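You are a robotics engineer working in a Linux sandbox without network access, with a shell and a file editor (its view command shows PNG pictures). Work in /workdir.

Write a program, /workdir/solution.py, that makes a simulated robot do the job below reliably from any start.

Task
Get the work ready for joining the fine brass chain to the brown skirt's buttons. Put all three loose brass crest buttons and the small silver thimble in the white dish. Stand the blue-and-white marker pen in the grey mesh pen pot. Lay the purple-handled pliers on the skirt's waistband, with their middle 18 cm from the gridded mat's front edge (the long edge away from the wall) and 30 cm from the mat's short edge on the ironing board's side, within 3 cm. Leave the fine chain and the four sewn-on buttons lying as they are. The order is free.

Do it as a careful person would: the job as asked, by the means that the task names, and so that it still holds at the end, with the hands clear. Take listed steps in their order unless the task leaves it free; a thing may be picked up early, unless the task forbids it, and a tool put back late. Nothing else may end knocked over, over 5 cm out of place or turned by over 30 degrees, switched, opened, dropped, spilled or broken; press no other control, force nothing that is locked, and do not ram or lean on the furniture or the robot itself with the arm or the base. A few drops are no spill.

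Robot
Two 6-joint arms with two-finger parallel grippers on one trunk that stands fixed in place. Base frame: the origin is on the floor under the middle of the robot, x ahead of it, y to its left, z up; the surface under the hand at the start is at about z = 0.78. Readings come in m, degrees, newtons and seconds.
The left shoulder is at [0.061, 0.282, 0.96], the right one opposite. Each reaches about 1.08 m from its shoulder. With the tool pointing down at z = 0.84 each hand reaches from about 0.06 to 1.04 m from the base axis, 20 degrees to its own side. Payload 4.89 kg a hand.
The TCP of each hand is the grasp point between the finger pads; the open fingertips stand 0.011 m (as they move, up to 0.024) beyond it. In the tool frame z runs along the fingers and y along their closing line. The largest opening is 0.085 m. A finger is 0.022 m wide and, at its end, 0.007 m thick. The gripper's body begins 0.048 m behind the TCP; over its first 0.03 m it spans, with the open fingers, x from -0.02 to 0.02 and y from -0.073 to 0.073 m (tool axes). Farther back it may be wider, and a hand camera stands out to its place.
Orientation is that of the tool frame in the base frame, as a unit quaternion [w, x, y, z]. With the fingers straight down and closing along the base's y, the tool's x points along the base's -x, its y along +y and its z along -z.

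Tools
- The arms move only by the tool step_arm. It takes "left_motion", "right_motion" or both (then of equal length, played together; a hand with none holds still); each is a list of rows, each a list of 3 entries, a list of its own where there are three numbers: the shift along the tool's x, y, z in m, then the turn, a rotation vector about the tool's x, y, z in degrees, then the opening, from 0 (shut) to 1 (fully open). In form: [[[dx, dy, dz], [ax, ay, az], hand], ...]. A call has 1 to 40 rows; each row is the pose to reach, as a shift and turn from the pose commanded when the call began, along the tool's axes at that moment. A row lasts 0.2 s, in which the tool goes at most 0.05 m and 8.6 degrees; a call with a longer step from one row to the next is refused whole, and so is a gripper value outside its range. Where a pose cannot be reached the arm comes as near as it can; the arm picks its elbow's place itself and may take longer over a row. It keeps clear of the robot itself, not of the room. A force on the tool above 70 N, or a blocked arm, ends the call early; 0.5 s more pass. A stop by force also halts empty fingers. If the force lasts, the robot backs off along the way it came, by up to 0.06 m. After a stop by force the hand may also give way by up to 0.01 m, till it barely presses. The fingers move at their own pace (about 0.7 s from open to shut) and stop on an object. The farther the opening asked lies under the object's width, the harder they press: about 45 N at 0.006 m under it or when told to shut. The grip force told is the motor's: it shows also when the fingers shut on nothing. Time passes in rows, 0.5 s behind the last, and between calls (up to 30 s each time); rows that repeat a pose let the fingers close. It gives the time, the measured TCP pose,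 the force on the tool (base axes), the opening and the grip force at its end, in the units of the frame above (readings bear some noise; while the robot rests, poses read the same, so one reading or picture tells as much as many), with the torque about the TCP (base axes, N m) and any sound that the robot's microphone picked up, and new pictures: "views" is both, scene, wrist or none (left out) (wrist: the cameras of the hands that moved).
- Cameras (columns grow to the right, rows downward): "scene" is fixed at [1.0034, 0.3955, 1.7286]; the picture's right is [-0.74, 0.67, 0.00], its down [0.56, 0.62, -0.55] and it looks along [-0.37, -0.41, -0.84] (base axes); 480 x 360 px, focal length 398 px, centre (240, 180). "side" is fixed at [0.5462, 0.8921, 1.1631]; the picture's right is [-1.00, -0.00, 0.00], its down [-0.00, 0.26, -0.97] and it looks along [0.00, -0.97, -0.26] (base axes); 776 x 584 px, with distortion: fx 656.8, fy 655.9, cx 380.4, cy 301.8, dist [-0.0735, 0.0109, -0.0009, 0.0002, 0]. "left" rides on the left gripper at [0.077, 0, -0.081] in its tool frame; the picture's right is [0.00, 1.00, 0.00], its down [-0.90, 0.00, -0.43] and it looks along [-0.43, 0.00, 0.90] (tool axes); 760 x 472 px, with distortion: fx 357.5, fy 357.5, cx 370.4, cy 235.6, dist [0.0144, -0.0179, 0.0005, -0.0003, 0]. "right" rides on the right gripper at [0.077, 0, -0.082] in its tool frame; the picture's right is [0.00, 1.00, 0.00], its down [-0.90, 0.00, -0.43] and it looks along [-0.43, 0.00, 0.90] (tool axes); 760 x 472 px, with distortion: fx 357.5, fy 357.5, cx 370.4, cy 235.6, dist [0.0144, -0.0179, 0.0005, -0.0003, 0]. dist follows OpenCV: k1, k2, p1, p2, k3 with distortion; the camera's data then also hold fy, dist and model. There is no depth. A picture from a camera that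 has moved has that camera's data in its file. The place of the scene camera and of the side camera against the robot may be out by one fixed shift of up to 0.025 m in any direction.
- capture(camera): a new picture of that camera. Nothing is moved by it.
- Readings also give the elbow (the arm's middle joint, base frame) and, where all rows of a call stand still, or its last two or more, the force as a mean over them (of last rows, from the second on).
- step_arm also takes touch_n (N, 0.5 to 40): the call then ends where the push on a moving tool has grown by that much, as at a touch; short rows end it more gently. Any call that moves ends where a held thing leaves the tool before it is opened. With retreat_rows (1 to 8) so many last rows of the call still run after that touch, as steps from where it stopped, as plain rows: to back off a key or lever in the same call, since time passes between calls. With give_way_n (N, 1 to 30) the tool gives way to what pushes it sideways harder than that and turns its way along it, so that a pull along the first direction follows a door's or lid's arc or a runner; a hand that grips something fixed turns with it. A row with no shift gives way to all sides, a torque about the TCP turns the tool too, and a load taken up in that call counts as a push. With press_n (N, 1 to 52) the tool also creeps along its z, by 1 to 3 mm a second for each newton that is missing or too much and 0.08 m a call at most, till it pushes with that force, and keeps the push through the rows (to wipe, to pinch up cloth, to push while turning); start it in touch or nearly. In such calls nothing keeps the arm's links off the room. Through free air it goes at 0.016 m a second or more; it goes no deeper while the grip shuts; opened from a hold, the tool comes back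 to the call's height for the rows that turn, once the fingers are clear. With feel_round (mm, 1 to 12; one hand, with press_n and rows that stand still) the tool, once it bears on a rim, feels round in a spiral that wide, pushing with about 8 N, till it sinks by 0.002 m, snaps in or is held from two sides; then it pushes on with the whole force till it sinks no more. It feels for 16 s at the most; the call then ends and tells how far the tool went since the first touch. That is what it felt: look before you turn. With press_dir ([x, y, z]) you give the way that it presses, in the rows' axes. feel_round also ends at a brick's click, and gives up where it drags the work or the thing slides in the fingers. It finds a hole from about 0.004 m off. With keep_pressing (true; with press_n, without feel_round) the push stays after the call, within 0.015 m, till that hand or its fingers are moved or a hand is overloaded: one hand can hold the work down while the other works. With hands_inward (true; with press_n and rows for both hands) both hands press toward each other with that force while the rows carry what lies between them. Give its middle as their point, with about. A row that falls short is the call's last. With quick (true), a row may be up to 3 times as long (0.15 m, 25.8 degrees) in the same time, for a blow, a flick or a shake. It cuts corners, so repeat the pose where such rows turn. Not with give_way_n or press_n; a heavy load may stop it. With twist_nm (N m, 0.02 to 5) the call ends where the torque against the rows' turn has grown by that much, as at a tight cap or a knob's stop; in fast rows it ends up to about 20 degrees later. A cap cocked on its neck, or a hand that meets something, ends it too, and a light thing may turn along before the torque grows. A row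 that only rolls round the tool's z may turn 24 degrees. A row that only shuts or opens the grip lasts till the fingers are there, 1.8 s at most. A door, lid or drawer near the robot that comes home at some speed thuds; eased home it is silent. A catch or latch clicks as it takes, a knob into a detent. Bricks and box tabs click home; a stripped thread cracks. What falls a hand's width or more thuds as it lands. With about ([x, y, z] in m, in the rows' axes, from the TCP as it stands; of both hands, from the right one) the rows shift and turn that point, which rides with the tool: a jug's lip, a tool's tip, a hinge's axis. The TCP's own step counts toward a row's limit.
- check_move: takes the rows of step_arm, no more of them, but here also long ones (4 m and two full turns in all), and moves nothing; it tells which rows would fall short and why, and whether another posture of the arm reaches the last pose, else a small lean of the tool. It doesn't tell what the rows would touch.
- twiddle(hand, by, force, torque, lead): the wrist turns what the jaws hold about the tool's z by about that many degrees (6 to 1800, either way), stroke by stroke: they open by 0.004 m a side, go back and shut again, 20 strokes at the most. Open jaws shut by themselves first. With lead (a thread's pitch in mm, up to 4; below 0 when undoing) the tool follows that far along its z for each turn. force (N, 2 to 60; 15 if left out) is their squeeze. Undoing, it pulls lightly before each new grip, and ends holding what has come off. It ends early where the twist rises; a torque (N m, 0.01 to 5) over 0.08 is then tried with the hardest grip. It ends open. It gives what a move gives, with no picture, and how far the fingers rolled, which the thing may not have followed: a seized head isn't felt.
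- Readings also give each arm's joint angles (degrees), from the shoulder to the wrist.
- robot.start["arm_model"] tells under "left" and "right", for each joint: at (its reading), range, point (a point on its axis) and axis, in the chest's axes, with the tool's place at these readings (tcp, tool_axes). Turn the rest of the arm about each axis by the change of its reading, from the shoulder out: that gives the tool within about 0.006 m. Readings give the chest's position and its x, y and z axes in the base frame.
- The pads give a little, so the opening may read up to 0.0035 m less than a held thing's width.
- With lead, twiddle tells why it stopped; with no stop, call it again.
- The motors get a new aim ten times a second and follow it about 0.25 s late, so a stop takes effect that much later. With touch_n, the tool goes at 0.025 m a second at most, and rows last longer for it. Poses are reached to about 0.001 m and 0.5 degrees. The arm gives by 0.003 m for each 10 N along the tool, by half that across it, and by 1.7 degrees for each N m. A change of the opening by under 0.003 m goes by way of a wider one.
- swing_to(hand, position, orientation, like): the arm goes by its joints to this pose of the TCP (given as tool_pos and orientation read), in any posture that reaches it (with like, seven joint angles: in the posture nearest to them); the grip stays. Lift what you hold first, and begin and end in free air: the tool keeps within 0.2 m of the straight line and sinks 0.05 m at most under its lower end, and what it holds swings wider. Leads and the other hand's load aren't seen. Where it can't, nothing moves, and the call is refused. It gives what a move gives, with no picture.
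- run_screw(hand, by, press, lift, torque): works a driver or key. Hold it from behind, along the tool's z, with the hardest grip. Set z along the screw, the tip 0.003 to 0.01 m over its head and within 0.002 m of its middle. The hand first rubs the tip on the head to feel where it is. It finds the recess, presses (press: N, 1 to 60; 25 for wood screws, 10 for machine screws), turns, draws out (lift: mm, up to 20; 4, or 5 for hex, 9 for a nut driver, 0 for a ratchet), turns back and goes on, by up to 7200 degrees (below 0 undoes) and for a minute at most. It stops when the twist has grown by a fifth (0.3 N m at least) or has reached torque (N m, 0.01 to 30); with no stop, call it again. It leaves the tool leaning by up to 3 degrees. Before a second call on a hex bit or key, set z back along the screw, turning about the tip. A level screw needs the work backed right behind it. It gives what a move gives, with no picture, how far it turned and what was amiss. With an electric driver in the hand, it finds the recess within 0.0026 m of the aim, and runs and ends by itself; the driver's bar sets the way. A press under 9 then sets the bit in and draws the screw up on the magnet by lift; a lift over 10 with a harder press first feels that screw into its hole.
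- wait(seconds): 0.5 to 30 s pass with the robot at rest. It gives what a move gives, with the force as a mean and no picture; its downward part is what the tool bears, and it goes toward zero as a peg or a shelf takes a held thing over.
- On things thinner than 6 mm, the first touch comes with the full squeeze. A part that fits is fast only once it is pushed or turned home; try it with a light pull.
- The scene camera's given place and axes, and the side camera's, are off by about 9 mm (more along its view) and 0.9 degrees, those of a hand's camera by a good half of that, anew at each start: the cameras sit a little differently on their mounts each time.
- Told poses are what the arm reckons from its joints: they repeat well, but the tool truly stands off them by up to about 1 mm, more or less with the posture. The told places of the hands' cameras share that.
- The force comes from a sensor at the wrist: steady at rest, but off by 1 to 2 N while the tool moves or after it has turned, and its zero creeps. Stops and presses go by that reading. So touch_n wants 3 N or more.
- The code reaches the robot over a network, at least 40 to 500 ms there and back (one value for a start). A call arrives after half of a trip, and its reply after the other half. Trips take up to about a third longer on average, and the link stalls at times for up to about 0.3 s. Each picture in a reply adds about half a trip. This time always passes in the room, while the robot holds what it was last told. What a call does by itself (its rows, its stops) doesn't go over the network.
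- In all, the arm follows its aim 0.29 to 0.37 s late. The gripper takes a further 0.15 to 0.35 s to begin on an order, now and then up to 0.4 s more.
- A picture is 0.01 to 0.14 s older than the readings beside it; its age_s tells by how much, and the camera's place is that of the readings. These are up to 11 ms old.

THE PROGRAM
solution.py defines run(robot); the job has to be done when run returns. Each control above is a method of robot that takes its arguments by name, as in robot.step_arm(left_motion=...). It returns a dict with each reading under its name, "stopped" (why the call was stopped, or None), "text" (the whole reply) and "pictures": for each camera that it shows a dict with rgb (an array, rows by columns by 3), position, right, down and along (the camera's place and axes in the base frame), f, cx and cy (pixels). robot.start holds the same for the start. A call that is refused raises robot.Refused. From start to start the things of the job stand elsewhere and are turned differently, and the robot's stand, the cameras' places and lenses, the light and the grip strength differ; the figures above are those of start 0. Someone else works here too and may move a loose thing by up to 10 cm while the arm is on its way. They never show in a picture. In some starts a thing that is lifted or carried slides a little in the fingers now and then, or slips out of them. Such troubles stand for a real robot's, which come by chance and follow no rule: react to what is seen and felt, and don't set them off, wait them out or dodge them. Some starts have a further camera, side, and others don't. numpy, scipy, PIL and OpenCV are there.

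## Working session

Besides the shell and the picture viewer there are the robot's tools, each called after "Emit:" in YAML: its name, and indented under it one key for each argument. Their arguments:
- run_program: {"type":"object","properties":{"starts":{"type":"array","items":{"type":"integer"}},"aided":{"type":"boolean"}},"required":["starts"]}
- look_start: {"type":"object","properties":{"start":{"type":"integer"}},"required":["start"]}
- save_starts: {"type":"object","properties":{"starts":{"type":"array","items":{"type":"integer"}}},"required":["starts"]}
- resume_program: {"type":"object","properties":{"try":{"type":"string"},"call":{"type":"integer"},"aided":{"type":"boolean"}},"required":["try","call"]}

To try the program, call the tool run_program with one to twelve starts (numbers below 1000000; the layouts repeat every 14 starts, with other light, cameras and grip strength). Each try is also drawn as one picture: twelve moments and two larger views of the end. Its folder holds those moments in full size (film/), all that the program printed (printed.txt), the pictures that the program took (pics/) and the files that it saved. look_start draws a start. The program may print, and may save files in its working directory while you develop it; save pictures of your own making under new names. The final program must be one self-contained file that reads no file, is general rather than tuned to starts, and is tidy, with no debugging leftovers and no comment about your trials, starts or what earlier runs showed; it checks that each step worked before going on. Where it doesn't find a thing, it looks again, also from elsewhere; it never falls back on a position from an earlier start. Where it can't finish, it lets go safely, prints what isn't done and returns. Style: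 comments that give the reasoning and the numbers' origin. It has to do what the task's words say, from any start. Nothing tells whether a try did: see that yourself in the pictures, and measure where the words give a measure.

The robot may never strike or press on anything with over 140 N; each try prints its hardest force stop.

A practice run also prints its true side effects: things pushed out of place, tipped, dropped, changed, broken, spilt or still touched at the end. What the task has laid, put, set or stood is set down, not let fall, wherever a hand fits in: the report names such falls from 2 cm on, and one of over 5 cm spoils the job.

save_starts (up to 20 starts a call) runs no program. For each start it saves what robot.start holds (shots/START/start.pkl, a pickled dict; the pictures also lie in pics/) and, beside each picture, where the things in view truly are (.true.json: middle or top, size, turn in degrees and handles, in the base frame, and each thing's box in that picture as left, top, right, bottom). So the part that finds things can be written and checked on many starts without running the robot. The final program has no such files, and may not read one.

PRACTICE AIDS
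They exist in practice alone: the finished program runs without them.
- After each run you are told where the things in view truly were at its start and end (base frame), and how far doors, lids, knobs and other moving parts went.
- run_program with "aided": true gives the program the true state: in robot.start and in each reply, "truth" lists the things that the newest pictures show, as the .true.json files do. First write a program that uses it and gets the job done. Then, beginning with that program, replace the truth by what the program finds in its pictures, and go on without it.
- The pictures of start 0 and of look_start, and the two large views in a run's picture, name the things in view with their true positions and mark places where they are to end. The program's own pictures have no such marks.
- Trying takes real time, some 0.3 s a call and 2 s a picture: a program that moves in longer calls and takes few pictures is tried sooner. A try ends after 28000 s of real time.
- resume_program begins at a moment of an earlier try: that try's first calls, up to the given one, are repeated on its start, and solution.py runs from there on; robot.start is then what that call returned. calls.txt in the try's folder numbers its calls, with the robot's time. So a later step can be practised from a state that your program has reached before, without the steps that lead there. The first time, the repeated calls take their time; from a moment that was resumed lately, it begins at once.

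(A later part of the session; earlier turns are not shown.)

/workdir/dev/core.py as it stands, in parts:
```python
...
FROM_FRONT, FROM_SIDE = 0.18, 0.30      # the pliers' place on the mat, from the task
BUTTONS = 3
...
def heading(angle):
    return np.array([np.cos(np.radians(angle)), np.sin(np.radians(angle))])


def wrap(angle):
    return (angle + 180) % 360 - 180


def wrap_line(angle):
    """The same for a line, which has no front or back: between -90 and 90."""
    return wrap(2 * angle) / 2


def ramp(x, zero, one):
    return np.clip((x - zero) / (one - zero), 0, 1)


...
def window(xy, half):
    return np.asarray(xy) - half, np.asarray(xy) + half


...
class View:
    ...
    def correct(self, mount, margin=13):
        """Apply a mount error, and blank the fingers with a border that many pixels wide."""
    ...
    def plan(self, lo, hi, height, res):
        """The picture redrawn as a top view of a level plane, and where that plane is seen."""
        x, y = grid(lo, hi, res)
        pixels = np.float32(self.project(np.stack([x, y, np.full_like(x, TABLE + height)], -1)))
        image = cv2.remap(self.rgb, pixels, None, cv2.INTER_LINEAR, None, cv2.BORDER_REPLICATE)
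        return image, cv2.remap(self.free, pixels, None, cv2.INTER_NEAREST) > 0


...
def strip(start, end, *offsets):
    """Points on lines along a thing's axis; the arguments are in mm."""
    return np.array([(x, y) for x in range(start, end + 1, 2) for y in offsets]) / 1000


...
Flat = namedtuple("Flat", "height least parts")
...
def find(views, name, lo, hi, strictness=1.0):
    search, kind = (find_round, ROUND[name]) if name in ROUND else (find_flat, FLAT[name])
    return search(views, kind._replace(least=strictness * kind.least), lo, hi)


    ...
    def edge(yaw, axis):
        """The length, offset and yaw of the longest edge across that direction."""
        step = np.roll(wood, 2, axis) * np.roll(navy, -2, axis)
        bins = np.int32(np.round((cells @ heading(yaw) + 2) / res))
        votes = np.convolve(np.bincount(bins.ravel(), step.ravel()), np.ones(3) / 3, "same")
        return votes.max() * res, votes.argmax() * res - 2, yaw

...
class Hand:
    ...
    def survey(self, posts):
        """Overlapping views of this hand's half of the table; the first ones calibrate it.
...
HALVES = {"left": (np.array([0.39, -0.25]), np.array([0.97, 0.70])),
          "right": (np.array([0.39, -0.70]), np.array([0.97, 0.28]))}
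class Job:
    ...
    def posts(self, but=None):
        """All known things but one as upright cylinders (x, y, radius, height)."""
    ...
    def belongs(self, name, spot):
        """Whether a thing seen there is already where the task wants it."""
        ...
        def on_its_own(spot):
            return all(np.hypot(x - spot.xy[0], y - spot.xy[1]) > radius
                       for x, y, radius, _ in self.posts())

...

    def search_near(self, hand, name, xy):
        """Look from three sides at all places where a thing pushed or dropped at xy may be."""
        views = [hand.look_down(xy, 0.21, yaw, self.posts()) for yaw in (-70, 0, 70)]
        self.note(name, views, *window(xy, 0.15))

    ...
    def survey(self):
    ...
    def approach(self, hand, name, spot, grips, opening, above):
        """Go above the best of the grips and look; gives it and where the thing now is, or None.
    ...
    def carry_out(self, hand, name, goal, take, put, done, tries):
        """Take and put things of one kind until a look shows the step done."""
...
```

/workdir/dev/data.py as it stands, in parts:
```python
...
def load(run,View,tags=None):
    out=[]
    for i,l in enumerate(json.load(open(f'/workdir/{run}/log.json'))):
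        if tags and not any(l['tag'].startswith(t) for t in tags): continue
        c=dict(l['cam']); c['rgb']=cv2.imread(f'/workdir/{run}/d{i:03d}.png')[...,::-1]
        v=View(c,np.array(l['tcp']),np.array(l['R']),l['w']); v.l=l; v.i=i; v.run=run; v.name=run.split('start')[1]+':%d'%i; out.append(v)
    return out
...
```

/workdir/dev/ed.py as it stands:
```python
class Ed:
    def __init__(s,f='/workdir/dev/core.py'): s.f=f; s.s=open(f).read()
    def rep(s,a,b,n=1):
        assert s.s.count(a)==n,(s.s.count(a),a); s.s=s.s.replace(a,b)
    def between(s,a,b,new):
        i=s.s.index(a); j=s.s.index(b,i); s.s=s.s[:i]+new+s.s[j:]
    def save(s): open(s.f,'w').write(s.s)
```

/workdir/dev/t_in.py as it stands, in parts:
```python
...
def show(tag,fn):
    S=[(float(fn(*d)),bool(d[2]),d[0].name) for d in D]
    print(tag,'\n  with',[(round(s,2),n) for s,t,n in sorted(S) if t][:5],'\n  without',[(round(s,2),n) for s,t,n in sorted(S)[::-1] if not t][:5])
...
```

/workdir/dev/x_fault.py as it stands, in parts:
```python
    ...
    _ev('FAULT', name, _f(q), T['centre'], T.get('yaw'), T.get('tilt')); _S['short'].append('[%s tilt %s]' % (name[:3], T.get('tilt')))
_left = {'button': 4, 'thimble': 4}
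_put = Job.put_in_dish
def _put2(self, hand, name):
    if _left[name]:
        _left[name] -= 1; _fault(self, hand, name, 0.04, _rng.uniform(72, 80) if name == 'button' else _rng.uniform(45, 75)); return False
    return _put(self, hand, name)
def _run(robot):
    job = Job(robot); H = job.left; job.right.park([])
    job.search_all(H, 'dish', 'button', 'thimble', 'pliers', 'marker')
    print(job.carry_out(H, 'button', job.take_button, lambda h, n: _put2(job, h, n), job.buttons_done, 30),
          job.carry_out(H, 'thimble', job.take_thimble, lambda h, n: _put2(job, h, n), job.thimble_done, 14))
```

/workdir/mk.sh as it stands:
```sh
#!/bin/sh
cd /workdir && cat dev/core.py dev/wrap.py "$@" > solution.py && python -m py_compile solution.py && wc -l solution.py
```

```bash
cd /workdir; python - <<'E'
import sys; sys.path.insert(0,'dev')
from ed import Ed
e=Ed()
e.rep('''    """How far each place has the marker's blue and white, the handles' purple, a metal's grey."""''',
'''    """How far each place has the marker's blue and white, the handles' purple, the grey of a
    metal that mirrors the wood, or any colour that is clearly not the wood's."""''')
e.rep('''            "grey": ramp(warm, -0.04, -0.24)}''','''            "grey": ramp(warm, 0.1, -0.25), "other": ramp(warm, -0.25, -0.4)}''')
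e.rep('''# parts: (paint, points, weight); a weight below 0 marks where that paint must not be.
''','''ROUND_THIMBLE = np.r_[strip(-14, 14, -14, 14), strip(16, 18, -8, 0, 8), strip(-18, -16, -8, 0, 8)]

# parts: (paint, points, weight); a weight below 0 marks where that paint must not be.
'''.replace('ROUND_THIMBLE','THIMBLE_HALO'))
e.between('''    "tipped thimble": Flat(''','''}


def flat_fits''','''    "tipped thimble": Flat(0.007, 0.5, [("grey", strip(-8, 8, -5, -2, 2, 5), 1.75),
                                        ("grey", THIMBLE_HALO, -1.75),
                                        ("other", THIMBLE_HALO, -1.0)]),
''')
e.rep("range(0, 360, 6))[:8]:","range(0, 360, 6))[:25]:")
e.rep('''                found = list(filter(on_its_own, find(views, "tipped thimble", lo, hi)))
''','''                found = [spot for spot in find(views, "tipped thimble", lo, hi)
                         if on_its_own(spot) and self.on_wood(spot)]
''')
e.rep('''    def note(self, name, views, lo, hi):''','''    def on_wood(self, spot):
        """Whether a place is on the bare strip, 275 mm wide, between table's edge and mat."""
        place = self.pliers_place
        return place is None or -0.265 < (spot.xy - place.xy) @ heading(place.yaw) + FROM_FRONT < 0

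    def note(self, name, views, lo, hi):''')
e.rep('''        return cv2.boxFilter(metal, -1, (19, 19)).max() > 0.25''','''        # It fills two thirds or more of a square of its own size; glints and shade, under half.
        return cv2.boxFilter(metal, -1, (19, 19)).max() > 0.57''')
e.between('''        if self.thimble_tipped:                 # across it''','''        ready = self.approach(hand, "thimble"''','''        if self.thimble_tipped:                 # across it if there is room
            yaws = [wrap(spot.yaw + turn) for turn in (0, 180, 90, 270)]
            yaws = sorted(yaws[:2], key=abs) + yaws[2:]
        else:
            yaws = sorted(range(-90, 91, 15), key=lambda yaw: abs(yaw - wrap_line(45 * failures)))
        # The fingertips are to pass over the buttons in the dish. But once it has been handled it
        # may lie on its side, and then they must get under its middle.
        back_off = 0.003 if self.thimble_handled else 0.009
''')
e.save()
E
cat > dev/t_tip5.py <<'E'
import sys; sys.path[:0]=['dev','.']
import core,time; from core import *; from data import *
G=pickle.load(open('/tmp/tip.pkl','rb'))
for key,n,c,tilt,g in G:
    lo,hi={1:window(c,.016),3:window(c,.15),7:HALVES['left']}[n]
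    t0=time.time(); U=find(g,'thimble',lo,hi); S=find(g,'tipped thimble',lo,hi)
    f=lambda L:' '.join('%.2f@%s'%(s.score,'%.0f'%(1e3*np.linalg.norm(s.xy-c)) if np.linalg.norm(s.xy-c)<.03 else s.xy.round(2)) for s in L[:4])
    print(g[0].name,n,'tilt',tilt,'| up',f(U),'| tip',len(S),f(S),'%.1fs'%(time.time()-t0))
E
python dev/t_tip5.py
```

```text
44:0 7 tilt 0 | up 0.70@0 | tip 24 1.24@[0.91 0.41] 1.17@[ 0.63 -0.15] 1.07@[ 0.58 -0.13] 1.02@[ 0.52 -0.11] 8.9s
44:9 3 tilt 0 | up 0.70@1 | tip 7 0.82@[0.45 0.59] 0.76@[0.46 0.49] 0.74@[0.47 0.4 ] 0.69@26 1.0s
44:61 1 tilt 0 | up 0.65@0 | tip 1 0.94@7 0.1s
44:62 3 tilt 96 | up  | tip 2 1.01@4 0.56@[0.73 0.3 ] 0.7s
44:65 1 tilt 96 | up  | tip 1 1.14@4 0.1s
44:66 3 tilt 0 | up 0.74@1 0.45@[0.44 0.31] | tip 5 0.79@[0.46 0.5 ] 0.71@[0.46 0.53] 0.65@[0.46 0.57] 0.63@[0.46 0.58] 0.9s
44:69 1 tilt 0 | up 0.65@0 | tip 1 0.94@6 0.1s
44:70 3 tilt 0 | up 0.74@1 0.47@[0.44 0.32] | tip 4 0.81@[0.46 0.5 ] 0.61@[0.4 0.3] 0.59@[0.41 0.5 ] 0.52@[0.44 0.32] 0.9s
44:73 1 tilt 0 | up 0.58@1 | tip 1 0.87@11 0.1s
44:74 3 tilt 0 | up 0.73@0 | tip 3 0.73@[0.46 0.51] 0.67@6 0.61@[0.47 0.35] 0.8s
44:78 3 tilt 96 | up  | tip 1 0.60@4 0.7s
44:81 1 tilt 96 | up  | tip 1 0.72@3 0.1s
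45:0 7 tilt 0 | up 0.57@2 | tip 22 1.43@[ 0.64 -0.12] 1.35@[ 0.52 -0.1 ] 1.23@[ 0.58 -0.11] 1.11@[0.91 0.45] 7.6s
45:9 3 tilt 0 | up  | tip 3 0.58@[0.78 0.54] 0.57@[0.54 0.59] 0.51@[0.63 0.51] 0.8s
45:42 1 tilt 0 | up 0.70@1 | tip 1 1.02@3 0.1s
45:43 3 tilt 96 | up  | tip 3 0.66@[0.58 0.29] 0.65@[0.78 0.54] 0.53@4 0.7s
46:0 7 tilt 0 | up 0.57@1 | tip 18 1.49@[ 0.52 -0.22] 1.26@[ 0.54 -0.25] 1.08@[ 0.68 -0.05] 1.06@[ 0.6  -0.02] 8.1s
46:10 3 tilt 0 | up 0.61@1 | tip 2 1.59@[ 0.67 -0.05] 1.10@6 0.7s
46:49 1 tilt 0 | up 0.72@0 | tip 1 1.23@5 0.1s
46:50 3 tilt 96 | up  | tip 11 1.23@[ 0.66 -0.05] 1.04@[ 0.62 -0.02] 1.04@1 0.96@[ 0.6  -0.01] 1.0s
46:53 1 tilt 96 | up  | tip 1 0.90@4 0.1s
37:0 7 tilt 0 | up 0.57@0 | tip 21 1.25@[ 0.56 -0.11] 1.07@[0.91 0.41] 1.04@[0.62 0.02] 1.02@[ 0.59 -0.1 ] 7.7s
37:7 1 tilt 0 | up 0.67@0 | tip 1 1.15@3 0.1s
37:9 3 tilt 96 | up  | tip 3 1.24@3 0.94@[0.56 0.05] 0.80@[0.46 0.34] 0.9s
37:12 1 tilt 96 | up 0.49@3 | tip 1 1.33@6 0.1s
37:14 7 tilt 96 | up  | tip 23 1.25@[ 0.56 -0.11] 1.18@3 1.09@[0.91 0.41] 1.04@[0.63 0.02] 7.7s
37:21 3 tilt 96 | up  | tip 3 1.17@5 0.60@[0.78 0.49] 0.51@[0.73 0.3 ] 0.7s
37:24 1 tilt 96 | up 0.46@3 | tip 1 1.38@7 0.1s
37:26 3 tilt 96 | up  | tip 2 0.92@2 0.63@[0.78 0.49] 0.7s
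37:29 1 tilt 96 | up 0.48@4 | tip 1 1.32@7 0.1s
38:0 7 tilt 0 | up 0.59@1 | tip 24 1.20@[ 0.61 -0.25] 1.14@[ 0.48 -0.24] 1.13@[ 0.64 -0.12] 1.05@[ 0.55 -0.09] 8.2s
38:7 1 tilt 0 | up 0.69@1 | tip 1 0.84@7 0.1s
38:9 3 tilt 96 | up 0.54@[0.35 0.38] | tip 2 0.59@[0.39 0.28] 0.55@[0.39 0.32] 0.7s
38:12 1 tilt 96 | up  | tip 1 0.80@4 0.1s
38:21 1 tilt 0 | up 0.65@1 | tip 1 0.87@4 0.1s
38:23 3 tilt 96 | up  | tip 3 0.98@7 0.75@[0.86 0.41] 0.63@[0.74 0.51] 0.8s
38:26 1 tilt 96 | up 0.53@3 | tip 1 1.49@9 0.1s
39:0 7 tilt 0 | up 0.45@1 | tip 24 1.06@[0.86 0.36] 0.92@[ 0.56 -0.21] 0.88@[ 0.58 -0.16] 0.81@[0.89 0.35] 7.6s
39:8 1 tilt 0 | up 0.70@1 | tip 1 1.17@4 0.1s
39:10 3 tilt 96 | up  | tip 2 1.06@4 0.59@[0.73 0.44] 0.6s
39:13 1 tilt 96 | up 0.55@3 | tip 1 1.38@8 0.1s
39:15 7 tilt 96 | up  | tip 25 1.07@[0.86 0.36] 0.91@[ 0.56 -0.21] 0.90@[ 0.58 -0.16] 0.86@[ 0.6  -0.15] 7.5s
39:22 3 tilt 96 | up  | tip 5 0.82@4 0.76@[0.37 0.29] 0.69@[0.41 0.4 ] 0.64@[0.41 0.37] 0.8s
39:25 1 tilt 96 | up  | tip 0  0.1s
39:26 3 tilt 96 | up  | tip 2 1.19@4 0.52@[0.68 0.25] 0.6s
39:31 3 tilt 96 | up  | tip 3 1.22@4 0.60@[0.73 0.44] 0.52@[0.68 0.25] 0.7s
39:34 1 tilt 96 | up 0.53@2 | tip 1 1.49@6 0.1s
40:0 7 tilt 0 | up 0.56@1 | tip 25 1.13@[0.81 0.65] 1.12@[ 0.55 -0.11] 1.10@[ 0.42 -0.24] 1.06@[0.86 0.36] 7.8s
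40:7 1 tilt 0 | up  | tip 0  0.1s
40:10 3 tilt 96 | up  | tip 3 1.03@3 0.54@[0.68 0.25] 0.53@[0.59 0.13] 0.7s
40:13 1 tilt 96 | up 0.52@2 | tip 1 1.31@4 0.1s
40:15 7 tilt 96 | up  | tip 25 1.14@[0.81 0.65] 1.13@[ 0.55 -0.11] 1.06@[ 0.43 -0.24] 1.05@[0.86 0.36] 7.7s
40:22 3 tilt 96 | up  | tip 1 0.60@5 0.6s
40:25 1 tilt 96 | up 0.57@5 | tip 1 1.21@5 0.1s
40:27 3 tilt 96 | up  | tip 4 1.30@3 0.73@[0.88 0.37] 0.71@[0.86 0.35] 0.53@[0.73 0.44] 0.7s
40:30 1 tilt 96 | up 0.47@3 | tip 1 1.24@7 0.1s
41:0 7 tilt 0 | up 0.59@2 | tip 24 1.32@[ 0.52 -0.12] 1.10@[0.9  0.45] 1.07@[ 0.54 -0.12] 1.05@[ 0.57 -0.13] 7.6s
41:7 1 tilt 0 | up 0.58@3 | tip 1 1.17@1 0.1s
41:9 3 tilt 96 | up  | tip 1 1.18@1 0.7s
41:12 1 tilt 96 | up 0.50@1 | tip 1 1.30@3 0.1s
41:14 7 tilt 96 | up  | tip 23 1.32@[ 0.52 -0.12] 1.11@[0.9  0.45] 1.11@3 1.06@[ 0.54 -0.12] 7.9s
41:21 3 tilt 96 | up  | tip 1 1.32@4 0.7s
41:24 1 tilt 96 | up 0.53@2 | tip 1 1.38@6 0.1s
41:26 3 tilt 96 | up  | tip 4 1.13@[0.57 0.04] 0.99@[0.62 0.01] 0.82@[0.6  0.01] 0.74@5 0.8s
41:29 1 tilt 96 | up  | tip 1 0.82@4 0.1s
43:0 7 tilt 0 | up  | tip 19 1.17@[ 0.48 -0.11] 0.96@[0.91 0.45] 0.93@4 0.90@[0.62 0.1 ] 8.0s
43:8 1 tilt 0 | up 0.64@1 | tip 1 1.27@2 0.1s
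43:10 1 tilt 180 | up  | tip 1 1.39@4 0.1s
43:12 7 tilt 96 | up  | tip 19 1.23@[ 0.48 -0.11] 0.98@4 0.97@[0.91 0.45] 0.92@[0.62 0.1 ] 8.2s
43:19 3 tilt 96 | up  | tip 1 0.96@6 0.7s
43:22 1 tilt 96 | up  | tip 1 1.13@3 0.1s
43:24 3 tilt 96 | up  | tip 4 0.87@2 0.76@[0.43 0.3 ] 0.76@[0.44 0.24] 0.71@[0.46 0.4 ] 0.9s
43:27 1 tilt 96 | up 0.55@2 | tip 1 1.48@6 0.1s
```

```bash
cd /workdir; python - <<'E'
import sys; sys.path.insert(0,'dev')
from ed import Ed
e=Ed()
e.rep("range(0, 360, 6))[:25]:","range(0, 360, 6)):")
e.between('''    def on_wood(self, spot):''','''    def search_near(''','''    def note(self, name, views, lo, hi):
        """Replace what is known of a kind of thing between lo and hi by what the views show."""
        kept = [spot for spot in self.seen[name] if (spot.xy < lo).any() or (spot.xy > hi).any()]
        self.seen[name] = []
        found = [spot for spot in find(views, name, lo, hi) if not self.belongs(name, spot)]
        if name == "thimble":
            # Bits of bigger things and of the table's edge, 275 mm before the mat, look like it.
            found = [spot for spot in found if self.lies_alone(spot, -0.272, 0.5)]
            self.thimble_tipped = not found and self.thimble_handled
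            if self.thimble_tipped:
                found = [spot for spot in find(views, "tipped thimble", lo, hi)
                         if self.lies_alone(spot, -0.25, 0)]
        self.seen[name] = (found + kept)[:BUTTONS if name == "button" else 1]

    def lies_alone(self, spot, near, far):
        """Whether a place is outside all known things, and so far behind the mat's front edge."""
        place = self.pliers_place
        if place and not near < (spot.xy - place.xy) @ heading(place.yaw) + FROM_FRONT < far:
            return False
        return all(np.hypot(*(spot.xy - post[:2])) > post[2] for post in self.posts())

''')
e.save()
s=open('dev/x_fault.py').read()
s=s[:s.index("def _run(robot)")].replace("_left = {'button': 4, 'thimble': 4}","_left = {'button': 1, 'thimble': 3}")
s+='''
def _run(robot):
    job = Job(robot); H = job.left; job.survey()
    print(job.carry_out(H, 'button', 'dish', job.take_button, lambda h, n: _put2(job, h, n), job.buttons_done, 30),
          job.carry_out(H, 'thimble', 'dish', job.take_thimble, lambda h, n: _put2(job, h, n), job.thimble_done, 14))
'''
open('dev/x_fault.py','w').write(s)
E
./mk.sh dev/x_fault.py
```

```text
1223 solution.py
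```

Emit:
run_program:
  starts: [44,45,38,43,37,40]
  aided: true

```text
start 44: the program ran to its end; ended at 570 s after 408 calls; force stops 0; side effects: none; picture: runs/026_start44/film.png
truly, at the start (base frame, m): spare crest button middle [0.78, 0.25, 0.785], turned -70.0 degrees; white dish middle [0.513, 0.36, 0.79], turned -97.0 degrees; spare crest button middle [0.765, 0.21, 0.785], turned 40.0 degrees; spare crest button middle [0.835, 0.26, 0.785], turned -150.0 degrees; thimble middle [0.529, 0.531, 0.791], turned 100.0 degrees; fabric marker middle [0.57, -0.13, 0.789], turned 161.0 degrees; pen pot middle [0.621, -0.417, 0.829], turned 144.0 degrees; chain-nose pliers middle [0.62, 0.073, 0.784], turned 0.0 degrees; gathered skirt middle [0.992, -0.155, 0.786], its own corners [[0.848, -0.002, 0.789], [0.864, -0.311, 0.788], [1.247, -0.427, 0.783], [1.24, 0.106, 0.783]], 100% lying open; fine brass chain middle [0.918, -0.088, 0.788]
truly, at the end (base frame, m): spare crest button middle [0.529, 0.359, 0.787], turned -63.0 degrees; white dish middle [0.513, 0.36, 0.79], turned -97.0 degrees; spare crest button middle [0.51, 0.343, 0.787], turned 43.0 degrees; spare crest button middle [0.513, 0.376, 0.787], turned -151.0 degrees; thimble middle [0.492, 0.36, 0.792], turned 101.0 degrees; fabric marker middle [0.57, -0.13, 0.789], turned 161.0 degrees; pen pot middle [0.621, -0.417, 0.829], turned 144.0 degrees; chain-nose pliers middle [0.62, 0.073, 0.784], turned 0.0 degrees; gathered skirt middle [0.992, -0.155, 0.786], its own corners [[0.848, -0.002, 0.789], [0.864, -0.311, 0.788], [1.247, -0.427, 0.783], [1.24, 0.106, 0.783]], 100% lying open; fine brass chain middle [0.918, -0.088, 0.788]; chain-nose pliers grip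 middle [0.618, 0.094, 0.783], turned to 17.0 degrees (shut 17.0, open 0.0); thread spool middle [0.92, 0.405, 0.801], turned -90.0 degrees; notebook middle [0.87, 0.57, 0.786], turned -84.0 degrees; thread spool middle [0.98, 0.41, 0.801], turned -90.0 degrees
truly, parts that move: chain-nose pliers grip turns from 17 (shut) to 0 (open) degrees: 17 at the start, 17 to 17 on the way, 17 at the end; ring side turns from 0 (shut) to -30 (open) degrees: 0 at the start, 0 to 0 on the way, 0 at the end; ring side turns from 0 (shut) to -30 (open) degrees: -0 at the start, -0 to -0 on the way, -0 at the end
True True
ALL ALL g+ [but tilt 180] back near g- g+ dis+ g+ dis+ g- g- g- g- g+ dis+ BUT?+ g+ [thi tilt 0] back near g+ [thi tilt 0] back near near g+ [thi tilt 96] back near g+ dis+ THI?+ t=570

start 45: the program ran to its end; ended at 591 s after 346 calls; force stops 0; side effects: none; picture: runs/026_start45/film.png
truly, at the start (base frame, m): spare crest button middle [0.78, 0.3, 0.785], turned -70.0 degrees; white dish middle [0.554, 0.273, 0.79], turned -140.0 degrees; spare crest button middle [0.765, 0.26, 0.785], turned 40.0 degrees; spare crest button middle [0.835, 0.31, 0.785], turned -150.0 degrees; thimble middle [0.688, 0.483, 0.791], turned 101.0 degrees; fabric marker middle [0.579, -0.11, 0.789], turned 170.0 degrees; pen pot middle [0.512, -0.369, 0.829], turned -10.0 degrees; chain-nose pliers middle [0.628, -0.002, 0.784], turned 0.0 degrees; gathered skirt middle [0.992, -0.105, 0.786], its own corners [[0.848, 0.048, 0.789], [0.864, -0.261, 0.788], [1.247, -0.377, 0.783], [1.24, 0.156, 0.783]], 100% lying open; fine brass chain middle [0.918, -0.038, 0.788]; chain-nose pliers grip middle [0.626, 0.019, 0.783], turned to 17.0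 degrees (shut 17.0, open 0.0)
truly, at the end (base frame, m): spare crest button middle [0.553, 0.29, 0.787], turned -69.0 degrees; white dish middle [0.554, 0.273, 0.79], turned -140.0 degrees; spare crest button middle [0.538, 0.273, 0.787], turned 34.0 degrees; spare crest button middle [0.553, 0.256, 0.787], turned -150.0 degrees; thimble middle [0.761, 0.449, 0.788], turned 86.0 degrees; fabric marker middle [0.579, -0.11, 0.789], turned 170.0 degrees; pen pot middle [0.512, -0.369, 0.829], turned -10.0 degrees; chain-nose pliers middle [0.628, -0.002, 0.784], turned 0.0 degrees; gathered skirt middle [0.992, -0.105, 0.786], its own corners [[0.848, 0.048, 0.789], [0.864, -0.261, 0.788], [1.247, -0.377, 0.783], [1.24, 0.156, 0.783]], 100% lying open; fine brass chain middle [0.918, -0.038, 0.788]; chain-nose pliers grip middle [0.626, 0.019, 0.783], turned to 17.0 degrees (shut 17.0, open 0.0); thread spool middle [0.92, 0.455, 0.801], turned -90.0 degrees; marking chalk middle [0.973, 0.283, 0.786], turned -70.0 degrees
truly, parts that move: chain-nose pliers grip turns from 17 (shut) to 0 (open) degrees: 17 at the start, 17 to 17 on the way, 17 at the end; ring side turns from 0 (shut) to -30 (open) degrees: 0 at the start, 0 to 0 on the way, 0 at the end; ring side turns from 0 (shut) to -30 (open) degrees: -0 at the start, -0 to -0 on the way, -0 at the end; ring side turns from 0 (shut) to -30 (open) degrees: 0 at the start, 0 to 0 on the way, 0 at the end; ring side turns from 0 (shut) to -30 (open) degrees: 0 at the start, 0 to 0 on the way, 0 at the end
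True False
ALL ALL g+ [but tilt 180] back near g+ dis+ g+ dis+ g- g- g- g+ dis+ BUT?+ g+ [thi tilt 0] back near g+ [thi tilt 96] back near THI?- ALL near THI?- ALL THI?- t=590

start 38: the program ran to its end; ended at 651 s after 355 calls; force stops 0; side effects: none; picture: runs/026_start38/film.png
truly, at the start (base frame, m): spare crest button middle [0.73, 0.25, 0.785], turned -70.0 degrees; white dish middle [0.519, 0.124, 0.79], turned 80.0 degrees; spare crest button middle [0.715, 0.21, 0.785], turned 40.0 degrees; spare crest button middle [0.785, 0.26, 0.785], turned -150.0 degrees; thimble middle [0.563, 0.281, 0.791], turned -158.0 degrees; fabric marker middle [0.626, -0.185, 0.789], turned -104.0 degrees; pen pot middle [0.436, -0.18, 0.829], turned -3.0 degrees; chain-nose pliers middle [0.571, -0.085, 0.784], turned 0.0 degrees; gathered skirt middle [0.942, -0.155, 0.786], its own corners [[0.798, -0.002, 0.789], [0.814, -0.311, 0.788], [1.197, -0.427, 0.783], [1.19, 0.106, 0.783]], 100% lying open; fine brass chain middle [0.868, -0.088, 0.788]; chain-nose pliers grip middle [0.569, -0.064, 0.783], turned to 17.0 degrees (shut 17.0, open 0.0)
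truly, at the end (base frame, m): spare crest button middle [0.518, 0.142, 0.787], turned -66.0 degrees; white dish middle [0.519, 0.124, 0.79], turned 80.0 degrees; spare crest button middle [0.502, 0.125, 0.787], turned 37.0 degrees; spare crest button middle [0.517, 0.109, 0.787], turned -150.0 degrees; thimble middle [0.594, 0.21, 0.788], turned -127.0 degrees; fabric marker middle [0.626, -0.185, 0.789], turned -104.0 degrees; pen pot middle [0.436, -0.18, 0.829], turned -3.0 degrees; chain-nose pliers middle [0.543, -0.009, 0.784], turned -66.0 degrees; gathered skirt middle [0.942, -0.155, 0.786], its own corners [[0.798, -0.002, 0.789], [0.814, -0.311, 0.788], [1.197, -0.427, 0.783], [1.19, 0.106, 0.783]], 100% lying open; fine brass chain middle [0.868, -0.088, 0.788]; chain-nose pliers grip middle [0.562, 0.001, 0.783], turned to 17.7 degrees (shut 17.0, open 0.0); sewn crest button middle [0.82, -0.111, 0.786], turned -89.0 degrees; sewn crest button middle [0.855, -0.109, 0.786], turned -58.0 degrees; sewn crest button middle [0.827, -0.205, 0.787], turned -93.0 degrees; sewn crest button middle [0.861, -0.204, 0.786], turned -97.0 degrees
truly, parts that move: chain-nose pliers grip turns from 17 (shut) to 0 (open) degrees: 17 at the start, 16.5 to 17.7 on the way, 17.7 at the end; ring side turns from 0 (shut) to -30 (open) degrees: -0 at the start, -0 to -0 on the way, -0 at the end
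True False
ALL ALL STOP(stopped in row 1 (left) g+ [but tilt 180] back near g+ dis+ g+ dis+ g+ dis+ BUT?+ g+ [thi tilt 96] back near THI?- ALL near !pliers near g- g- g- g- near near near near near near t=650

start 43: the program ran to its end; ended at 468 s after 327 calls; force stops 0; side effects: none; picture: runs/026_start43/film.png
truly, at the start (base frame, m): spare crest button middle [0.78, 0.3, 0.785], turned -70.0 degrees; white dish middle [0.503, 0.199, 0.79], turned -10.0 degrees; spare crest button middle [0.765, 0.26, 0.785], turned 40.0 degrees; spare crest button middle [0.835, 0.31, 0.785], turned -150.0 degrees; thimble middle [0.652, 0.219, 0.791], turned -45.0 degrees; fabric marker middle [0.52, -0.059, 0.789], turned 54.0 degrees; pen pot middle [0.62, -0.459, 0.829], turned -53.0 degrees; chain-nose pliers middle [0.662, 0.099, 0.784], turned 0.0 degrees; gathered skirt middle [0.992, -0.105, 0.786], its own corners [[0.848, 0.048, 0.789], [0.864, -0.262, 0.788], [1.247, -0.377, 0.783], [1.24, 0.155, 0.783]], 100% lying open; fine brass chain middle [0.918, -0.038, 0.788]; chain-nose pliers grip middle [0.66, 0.12, 0.783], turned to 17.0 degrees (shut 17.0, open 0.0)
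truly, at the end (base frame, m): spare crest button middle [0.519, 0.199, 0.787], turned -66.0 degrees; white dish middle [0.503, 0.199, 0.79], turned -10.0 degrees; spare crest button middle [0.5, 0.216, 0.787], turned 39.0 degrees; spare crest button middle [0.501, 0.183, 0.787], turned -151.0 degrees; thimble middle [0.48, 0.201, 0.792], turned -124.0 degrees; fabric marker middle [0.52, -0.059, 0.789], turned 54.0 degrees; pen pot middle [0.62, -0.459, 0.829], turned -53.0 degrees; chain-nose pliers middle [0.662, 0.099, 0.784], turned 0.0 degrees; gathered skirt middle [0.992, -0.105, 0.786], its own corners [[0.848, 0.048, 0.789], [0.864, -0.262, 0.788], [1.247, -0.377, 0.783], [1.24, 0.155, 0.783]], 100% lying open; fine brass chain middle [0.918, -0.038, 0.788]; chain-nose pliers grip middle [0.66, 0.12, 0.783], turned to 17.0 degrees (shut 17.0, open 0.0); sewn crest button middle [0.87, -0.061, 0.786], turned -89.0 degrees
truly, parts that move: chain-nose pliers grip turns from 17 (shut) to 0 (open) degrees: 17 at the start, 17 to 17 on the way, 17 at the end; ring side turns from 0 (shut) to -30 (open) degrees: 0 at the start, 0 to 0 on the way, 0 at the end; ring side turns from 0 (shut) to -30 (open) degrees: -0 at the start, -0 to -0 on the way, -0 at the end; ring side turns from 0 (shut) to -30 (open) degrees: 0 at the start, 0 to 0 on the way, 0 at the end; ring side turns from 0 (shut) to -30 (open) degrees: 0 at the start, 0 to 0 on the way, 0 at the end; ring side turns from 0 (shut) to -30 (open) degrees: 0 at the start, 0 to 0 on the way, 0 at the end
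True True
ALL ALL g+ [but tilt 180] back near g+ dis+ g+ dis+ g+ dis+ BUT?+ g+ [thi tilt 96] back near g+ [thi tilt 96] back near g+ [thi tilt 96] back near g+ dis+ THI?+ t=468

start 37: the program ran to its end; ended at 653 s after 376 calls; force stops 0; side effects: none; picture: runs/026_start37/film.png
truly, at the start (base frame, m): spare crest button middle [0.78, 0.25, 0.785], turned -70.0 degrees; white dish middle [0.508, 0.321, 0.79], turned -100.0 degrees; spare crest button middle [0.765, 0.21, 0.785], turned 40.0 degrees; spare crest button middle [0.835, 0.26, 0.785], turned -150.0 degrees; thimble middle [0.57, 0.436, 0.791], turned -6.0 degrees; fabric marker middle [0.609, -0.101, 0.789], turned 13.0 degrees; pen pot middle [0.586, -0.281, 0.829], turned 10.0 degrees; chain-nose pliers middle [0.599, 0.016, 0.784], turned 0.0 degrees; gathered skirt middle [0.992, -0.155, 0.786], its own corners [[0.848, -0.002, 0.789], [0.864, -0.311, 0.788], [1.247, -0.427, 0.783], [1.24, 0.106, 0.783]], 100% lying open; fine brass chain middle [0.918, -0.088, 0.788]; chain-nose pliers grip middle [0.597, 0.037, 0.783], turned to 17.0 degrees (shut 17.0, open 0.0)
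truly, at the end (base frame, m): spare crest button middle [0.524, 0.322, 0.787], turned 148.0 degrees; white dish middle [0.508, 0.321, 0.79], turned -100.0 degrees; spare crest button middle [0.506, 0.305, 0.787], turned 40.0 degrees; spare crest button middle [0.507, 0.337, 0.787], turned -149.0 degrees; thimble middle [0.49, 0.323, 0.795], turned -45.0 degrees; fabric marker middle [0.609, -0.101, 0.789], turned 13.0 degrees; pen pot middle [0.586, -0.281, 0.829], turned 10.0 degrees; chain-nose pliers middle [0.599, 0.016, 0.784], turned 0.0 degrees; gathered skirt middle [0.992, -0.155, 0.786], its own corners [[0.848, -0.002, 0.789], [0.864, -0.311, 0.788], [1.247, -0.427, 0.783], [1.24, 0.106, 0.783]], 100% lying open; fine brass chain middle [0.918, -0.088, 0.788]; chain-nose pliers grip middle [0.597, 0.037, 0.783], turned to 17.0 degrees (shut 17.0, open 0.0); thread spool middle [0.92, 0.405, 0.801], turned -90.0 degrees; notebook middle [0.87, 0.57, 0.786], turned -84.0 degrees
truly, parts that move: chain-nose pliers grip turns from 17 (shut) to 0 (open) degrees: 17 at the start, 17 to 17 on the way, 17 at the end
True True
ALL ALL g+ [but tilt 180] back near g+ dis+ g+ dis+ STOP(stopped in row 3 (left) g- g- g- g+ STOP(stopped in row 4 (left) dis- back near BUT?+ g+ [thi tilt 0] back near g+ [thi tilt 96] back near g+ [thi tilt 0] back near g+ dis+ THI?+ t=652

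start 40: the program ran to its end; ended at 563 s after 391 calls; force stops 0; side effects: none; picture: runs/026_start40/film.png
truly, at the start (base frame, m): spare crest button middle [0.73, 0.2, 0.785], turned -70.0 degrees; white dish middle [0.59, 0.092, 0.79], turned 21.0 degrees; spare crest button middle [0.715, 0.16, 0.785], turned 40.0 degrees; spare crest button middle [0.785, 0.21, 0.785], turned -150.0 degrees; thimble middle [0.531, 0.375, 0.791], turned 169.0 degrees; fabric marker middle [0.481, -0.229, 0.789], turned 13.0 degrees; pen pot middle [0.548, -0.496, 0.829], turned 68.0 degrees; chain-nose pliers middle [0.59, -0.103, 0.784], turned 0.0 degrees; gathered skirt middle [0.942, -0.205, 0.786], its own corners [[0.798, -0.052, 0.789], [0.814, -0.362, 0.788], [1.197, -0.477, 0.783], [1.19, 0.055, 0.783]], 100% lying open; fine brass chain middle [0.868, -0.138, 0.788]; chain-nose pliers grip middle [0.588, -0.082, 0.783], turned to 17.0 degrees (shut 17.0, open 0.0)
truly, at the end (base frame, m): spare crest button middle [0.606, 0.092, 0.787], turned -63.0 degrees; white dish middle [0.59, 0.092, 0.79], turned 21.0 degrees; spare crest button middle [0.589, 0.076, 0.787], turned 62.0 degrees; spare crest button middle [0.589, 0.108, 0.787], turned -149.0 degrees; thimble middle [0.543, 0.293, 0.788], turned -16.0 degrees; fabric marker middle [0.481, -0.229, 0.789], turned 13.0 degrees; pen pot middle [0.548, -0.496, 0.829], turned 68.0 degrees; chain-nose pliers middle [0.59, -0.103, 0.784], turned 0.0 degrees; gathered skirt middle [0.942, -0.205, 0.786], its own corners [[0.798, -0.052, 0.789], [0.814, -0.362, 0.788], [1.197, -0.477, 0.783], [1.19, 0.055, 0.783]], 100% lying open; fine brass chain middle [0.868, -0.138, 0.788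]; thread spool middle [0.87, 0.355, 0.801], turned -90.0 degrees; notebook middle [0.82, 0.52, 0.786], turned -84.0 degrees; chain-nose pliers grip middle [0.588, -0.082, 0.783], turned to 17.0 degrees (shut 17.0, open 0.0); thread spool middle [0.93, 0.36, 0.801], turned -90.0 degrees; marking chalk middle [0.923, 0.183, 0.786], turned -70.0 degrees
truly, parts that move: chain-nose pliers grip turns from 17 (shut) to 0 (open) degrees: 17 at the start, 17 to 17 on the way, 17 at the end; ring side turns from 0 (shut) to -30 (open) degrees: 0 at the start, 0 to 0 on the way, 0 at the end
True False
ALL ALL g+ [but tilt 180] back near g+ dis+ g+ dis+ g- g- g- g- g+ dis+ BUT?+ g+ [thi tilt 96] back near g+ [thi tilt 96] back near g+ [thi tilt 96] back near t=562
```

```bash
cd /workdir; grep -n "FAULT thimble" runs/026_start40/events.txt; awk '/FAULT thimble/{f=1} f' runs/026_start40/events.txt | grep -E "FAULT|find|approach|TRUE|take_th" | cut -c1-200 | head -70
```

```text
193: 405.4  FAULT thimble P(0.5200,0.3679,0.8200,-0,56) [0.509, 0.37, 0.788] 77.0 96
218: 454.3  FAULT thimble P(0.5418,0.4178,0.8200,5,50) [0.52, 0.406, 0.788] -13.0 96
244: 501.6  FAULT thimble P(0.5700,0.3543,0.8200,60,45) [0.543, 0.293, 0.788] -16.0 96
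 405.4  FAULT thimble P(0.5200,0.3679,0.8200,-0,56) [0.509, 0.37, 0.788] 77.0 96
 422.6      find thimble v42 3
 422.6      find tipped thimble v42 3 S(0.5042,0.3705,-2|0.59)[-4.8, 0.5]
 422.6  take_thimble l S(0.5042,0.3705,-2|0.59) 0
 422.6    approach l thimble S(0.5042,0.3705,-2|0.59) [P(0.5042,0.3705,0.8023,-2,0) P(0.5042,0.3705,0.8023,178,0) P(0.5042,0.3705,0.8023,88,0) P(0.5042,0.3705,0.8023,-92,0)] 0.04 0.035
 429.6      find tipped thimble v43 1 S(0.5122,0.3725,5|0.65)[3.2, 2.5]
 429.6     -> approach None 
 429.6   -> take_thimble False 
 429.6  take_thimble l S(0.5122,0.3725,5|0.65) 1
 429.6    approach l thimble S(0.5122,0.3725,5|0.65) [P(0.5122,0.3725,0.8023,5,0) P(0.5122,0.3725,0.8023,-175,0) P(0.5122,0.3725,0.8023,95,0) P(0.5122,0.3725,0.8023,-85,0)] 0.04 0.035
 431.6      find tipped thimble v44 1 S(0.5122,0.3725,-2|0.72)[3.2, 2.5]
 431.6     -> approach [P(0.5122,0.3725,0.8023,5,0) S(0.5122,0.3725,-2|0.72)] 
 431.6    TRUE thimble [0.509, 0.37, 0.788] 77.0 96 rel=-72
 441.6   -> take_thimble True 
 454.3  FAULT thimble P(0.5418,0.4178,0.8200,5,50) [0.52, 0.406, 0.788] -13.0 96
 471.6      find thimble v47 3
 471.6      find tipped thimble v47 3 S(0.5167,0.4052,85|0.95)[-3.3, -0.8] S(0.4087,0.5632,94|0.63)[-111.3, 157.2] S(0.3967,0.3192,88|0.57)[-123.3, -86.8]
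 471.6  take_thimble l S(0.5167,0.4052,85|0.95) 0
 471.6    approach l thimble S(0.5167,0.4052,85|0.95) [P(0.5167,0.4052,0.8023,85,0) P(0.5167,0.4052,0.8023,-95,0) P(0.5167,0.4052,0.8023,175,0) P(0.5167,0.4052,0.8023,-5,0)] 0.04 0.035
 477.1      find tipped thimble v48 1 S(0.5167,0.4122,86|0.64)[-3.3, 6.2]
 477.1     -> approach None 
 477.1   -> take_thimble False 
 477.1  take_thimble l S(0.5167,0.4122,86|0.64) 1
 477.1    approach l thimble S(0.5167,0.4122,86|0.64) [P(0.5167,0.4122,0.8023,86,0) P(0.5167,0.4122,0.8023,-94,0) P(0.5167,0.4122,0.8023,176,0) P(0.5167,0.4122,0.8023,-4,0)] 0.04 0.035
 478.9      find tipped thimble v49 1 S(0.5127,0.4112,87|0.69)[-7.3, 5.2]
 478.9     -> approach [P(0.5167,0.4122,0.8023,86,0) S(0.5127,0.4112,87|0.69)] 
 478.9    TRUE thimble [0.52, 0.406, 0.788] -13.0 96 rel=-81
 488.4   -> take_thimble True 
 501.6  FAULT thimble P(0.5700,0.3543,0.8200,60,45) [0.543, 0.293, 0.788] -16.0 96
 521.3      find thimble v52 3
 521.3      find tipped thimble v52 3 S(0.5383,0.2916,85|1.03)[-4.7, -1.4] S(0.6823,0.2506,88|0.55)[139.3, -42.4]
 521.3  take_thimble l S(0.5383,0.2916,85|1.03) 0
 521.3    approach l thimble S(0.5383,0.2916,85|1.03) [P(0.5383,0.2916,0.8023,85,0) P(0.5383,0.2916,0.8023,-95,0) P(0.5383,0.2916,0.8023,175,0) P(0.5383,0.2916,0.8023,-5,0)] 0.04 0.035
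 526.8      find tipped thimble v53 1 S(0.5343,0.2976,6|0.56)[-8.7, 4.6]
 526.8     -> approach None 
 526.8   -> take_thimble False 
 526.8  take_thimble l S(0.5343,0.2976,6|0.56) 1
 526.8    approach l thimble S(0.5343,0.2976,6|0.56) [P(0.5343,0.2976,0.8023,6,0) P(0.5343,0.2976,0.8023,-174,0) P(0.5343,0.2976,0.8023,96,0) P(0.5343,0.2976,0.8023,-84,0)] 0.04 0.035
 531.3      find tipped thimble v54 1 S(0.5433,0.2936,76|1.43)[0.3, 0.6]
 531.3     -> approach None 
 531.3   -> take_thimble False 
 531.3  take_thimble l S(0.5433,0.2936,76|1.43) 2
 531.3    approach l thimble S(0.5433,0.2936,76|1.43) [P(0.5433,0.2936,0.8023,76,0) P(0.5433,0.2936,0.8023,-104,0) P(0.5433,0.2936,0.8023,166,0) P(0.5433,0.2936,0.8023,-14,0)] 0.04 0.035
 535.6      find tipped thimble v55 1 S(0.5343,0.2966,-2|0.64)[-8.7, 3.6]
 535.6     -> approach None 
 535.6   -> take_thimble False 
 535.6  take_thimble l S(0.5343,0.2966,-2|0.64) 3
 535.6    approach l thimble S(0.5343,0.2966,-2|0.64) [P(0.5343,0.2966,0.8023,-2,0) P(0.5343,0.2966,0.8023,178,0) P(0.5343,0.2966,0.8023,88,0) P(0.5343,0.2966,0.8023,-92,0)] 0.04 0.035
 540.2      find tipped thimble v56 1 S(0.5433,0.2926,74|1.47)[0.3, -0.4]
 540.2     -> approach None 
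 540.2   -> take_thimble False 
 540.2  take_thimble l S(0.5433,0.2926,74|1.47) 4
 540.2    approach l thimble S(0.5433,0.2926,74|1.47) [P(0.5433,0.2926,0.8023,74,0) P(0.5433,0.2926,0.8023,-106,0) P(0.5433,0.2926,0.8023,164,0) P(0.5433,0.2926,0.8023,-16,0)] 0.04 0.035
 544.7      find tipped thimble v57 1 S(0.5333,0.2966,-3|0.64)[-9.7, 3.6]
 544.7     -> approach None 
 544.7   -> take_thimble False 
 544.7  take_thimble l S(0.5333,0.2966,-3|0.64) 5
 544.7    approach l thimble S(0.5333,0.2966,-3|0.64) [P(0.5333,0.2966,0.8023,-3,0) P(0.5333,0.2966,0.8023,177,0) P(0.5333,0.2966,0.8023,87,0) P(0.5333,0.2966,0.8023,-93,0)] 0.04 0.035
 549.2      find tipped thimble v58 1 S(0.5433,0.2926,75|1.46)[0.3, -0.4]
 549.2     -> approach None 
 549.2   -> take_thimble False 
 549.2  take_thimble l S(0.5433,0.2926,75|1.46) 6
 549.2    approach l thimble S(0.5433,0.2926,75|1.46) [P(0.5433,0.2926,0.8023,75,0) P(0.5433,0.2926,0.8023,-105,0) P(0.5433,0.2926,0.8023,165,0) P(0.5433,0.2926,0.8023,-15,0)] 0.04 0.035
 553.7      find tipped thimble v59 1 S(0.5343,0.2966,3|0.64)[-8.7, 3.6]
 553.7     -> approach None 
 553.7   -> take_thimble False 
 553.7  take_thimble l S(0.5343,0.2966,3|0.64) 7
 553.7    approach l thimble S(0.5343,0.2966,3|0.64) [P(0.5343,0.2966,0.8023,3,0) P(0.5343,0.2966,0.8023,-177,0) P(0.5343,0.2966,0.8023,93,0) P(0.5343,0.2966,0.8023,-87,0)] 0.04 0.035
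 558.1      find tipped thimble v60 1 S(0.5433,0.2936,75|1.44)[0.3, 0.6]
 558.1     -> approach None 
```

```bash
cd /workdir; awk '/FAULT thimble/{f=1} f' runs/026_start38/events.txt | grep -E "FAULT|find|> approach|TRUE|MOVED|note" | cut -c1-230 | head -50; grep STOP runs/026_start3[78]/events.txt
```

```text
 346.9  FAULT thimble P(0.6067,0.2335,0.8200,0,51) [0.594, 0.21, 0.788] -127.0 96
 365.9    note thimble [v33 v34 v35] [0.4575 0.0835] [0.7575 0.3835]
 365.9      find thimble v35 3
 365.9      find tipped thimble v35 3 S(0.5145,0.1605,14|0.71)[-79.5, -49.5] S(0.6835,0.2985,88|0.66)[89.5, 88.5] S(0.4985,0.1455,29|0.63)[-95.5, -64.5] S(0.5215,0.1255,24|0.57)[-72.5, -84.5] S(0.4705,0.1255,84|0.51)[-123.5, -84.5
 365.9     -> note None []
 371.3        find dish v36 1 S(0.5177,0.1245,0|0.95)[-1.3, 0.5]
 371.3      find button v36 1 S(0.5170,0.1089,0|0.63)[-0.0, -0.1] S(0.5181,0.1434,0|0.54)[0.1, 1.4] S(0.5013,0.1266,0|0.53)[-0.7, 1.6]
 408.8    note thimble [v37 v38 v39 v40..] [ 0.39 -0.25] [0.97 0.7 ]
 408.8      find thimble v43 7
 408.8      find tipped thimble v43 7 S(0.4740,-0.2430,157|1.20)[-120.0, -453.0] S(0.6130,-0.2470,79|1.19)[19.0, -457.0] S(0.6420,-0.1250,86|1.14)[48.0, -335.0] S(0.8560,-0.2230,14|1.07)[262.0, -433.0] S(0.5500,-0.0880,5|1.05)[-44
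 408.8     -> note None [S(0.4740,-0.2430,157|1.20)]
 426.3      find tipped thimble v44 1
 441.9        note thimble [v45 v46 v47] [ 0.324 -0.393] [ 0.624 -0.093]
 441.9          find thimble v47 3
 441.9          find tipped thimble v47 3 S(0.6140,-0.2400,76|1.26)[20.0, -450.0] S(0.4680,-0.1000,121|0.99)[-126.0, -310.0] S(0.3700,-0.1140,86|0.98)[-224.0, -324.0] S(0.4770,-0.1160,94|0.97)[-117.0, -326.0] S(0.3520,-0.2040,-122
 441.9         -> note None [S(0.4680,-0.1000,121|0.99)]
 441.9     -> approach None 
 448.9      MOVED chain-nose pliers [0.571, -0.085, 0.784] -> [0.568, -0.061, 0.784] -6.0 1
 448.9      MOVED chain-nose pliers [0.568, -0.061, 0.784] -> [0.561, -0.017, 0.783] -28.0 0
 448.9      find tipped thimble v48 1
 466.6        note thimble [v49 v50 v51] [ 0.318 -0.25 ] [0.618 0.05 ]
 466.6          find thimble v51 3
 466.6          find tipped thimble v51 3 S(0.6130,-0.2440,78|1.30)[19.0, -454.0] S(0.5550,0.0210,132|1.04)[-39.0, -189.0] S(0.5860,-0.0250,-32|0.99)[-8.0, -235.0] S(0.5450,0.0320,132|0.98)[-49.0, -178.0] S(0.3680,-0.1370,36|0.91)
 466.6         -> note None [S(0.5550,0.0210,132|1.04)]
 466.6     -> approach None 
 476.6      find tipped thimble v52 1 S(0.5590,0.0210,102|0.87)[-35.0, -189.0]
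 476.6     -> approach [P(0.5550,0.0210,0.8023,-48,0) S(0.5590,0.0210,102|0.87)] 
 476.6    TRUE chain-nose pliers [0.561, -0.017, 0.784] -28.0 0 rel=-20
 492.5      find tipped thimble v53 1 S(0.5630,0.0210,102|0.90)[-31.0, -189.0]
 492.5     -> approach [P(0.5590,0.0210,0.8023,-78,0) S(0.5630,0.0210,102|0.90)] 
 492.5    TRUE chain-nose pliers [0.561, -0.016, 0.784] -29.0 0 rel=-49
 501.4      MOVED chain-nose pliers [0.561, -0.016, 0.784] -> [0.545, -0.01, 0.784] -62.0 0
 505.8      find tipped thimble v54 1 S(0.5620,0.0240,84|0.94)[-32.0, -186.0]
 505.8     -> approach [P(0.5630,0.0210,0.8023,-78,0) S(0.5620,0.0240,84|0.94)] 
 505.8    TRUE chain-nose pliers [0.545, -0.01, 0.784] -62.0 0 rel=-16
 526.7      find tipped thimble v55 1 S(0.5640,0.0210,95|0.96)[-30.0, -189.0]
 526.7     -> approach [P(0.5620,0.0240,0.8023,84,0) S(0.5640,0.0210,95|0.96)] 
 526.7    TRUE chain-nose pliers [0.545, -0.01, 0.784] -61.0 0 rel=-35
 547.6      find tipped thimble v56 1
 561.6        note thimble [v57 v58 v59] [ 0.414 -0.129] [0.714 0.171]
 561.6          find thimble v59 3
 561.6          find tipped thimble v59 3 S(0.6410,-0.1290,-114|1.34)[47.0, -339.0] S(0.5580,-0.0300,106|1.02)[-36.0, -240.0] S(0.5650,0.0210,88|1.00)[-29.0, -189.0] S(0.5620,0.0370,89|0.97)[-32.0, -173.0] S(0.5270,0.0120,104|0.82
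 561.6         -> note None [S(0.5580,-0.0300,106|1.02)]
 561.6     -> approach None 
 579.2        note thimble [v60 v61 v62] [ 0.408 -0.18 ] [0.708 0.12 ]
 579.2          find thimble v62 3
 579.2          find tipped thimble v62 3 S(0.6410,-0.1300,66|1.25)[47.0, -340.0] S(0.5580,-0.0320,108|1.22)[-36.0, -242.0] S(0.6320,-0.1650,86|1.08)[38.0, -375.0] S(0.6360,-0.1490,66|1.05)[42.0, -359.0] S(0.5620,0.0180,92|0.97)[-
 579.2         -> note None [S(0.5580,-0.0320,108|1.22)]
 579.2     -> approach None 
 596.9        note thimble [v63 v64 v65] [ 0.408 -0.182] [0.708 0.118]
runs/026_start37/events.txt: 339.7      STOP stopped in row 3 (left hand): the held thing left the tool; the commanded pose is now the  P(0.6998,0.2355,0.8089,65,-0)
runs/026_start37/events.txt: 420.5      STOP stopped in row 4 (left hand): the held thing left the tool; the commanded pose is now the  P(0.5233,0.3212,0.8199,-30,-0)
runs/026_start38/events.txt: 135.7      STOP stopped in row 1 (left hand): the held thing left the tool; the commanded pose is now the  P(0.7144,0.2105,0.8092,33,-0)
```

```bash
cd /workdir; cat > dev/v_tip.py <<'E'
import sys; sys.path[:0]=['dev','.']
from core import *; from data import *
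rows=[]
for run,idx,c in (('runs/026_start38',[33,34,35,38,39,40,41],(.594,.21)),('runs/026_start40',[50,51,52,53,54,55,56],(.543,.293)),('runs/026_start45',None,(.761,.449))):
    V=load(run,View)
    if idx is None: idx=[v.i for v in V if v.l['tag'].startswith('search_near')][-7:]
    r=[]
    for i in idx:
        v=V[i]; v.correct(np.array(v.l['mount'])); im,seen=v.plan(*window(c,.03),.007,.0003); r.append(im[::-1,::-1])
    rows.append(np.hstack(r))
cv2.imwrite('v/a.png',np.vstack(rows)[...,::-1])
E
python dev/v_tip.py
```

```text
(no output)
```

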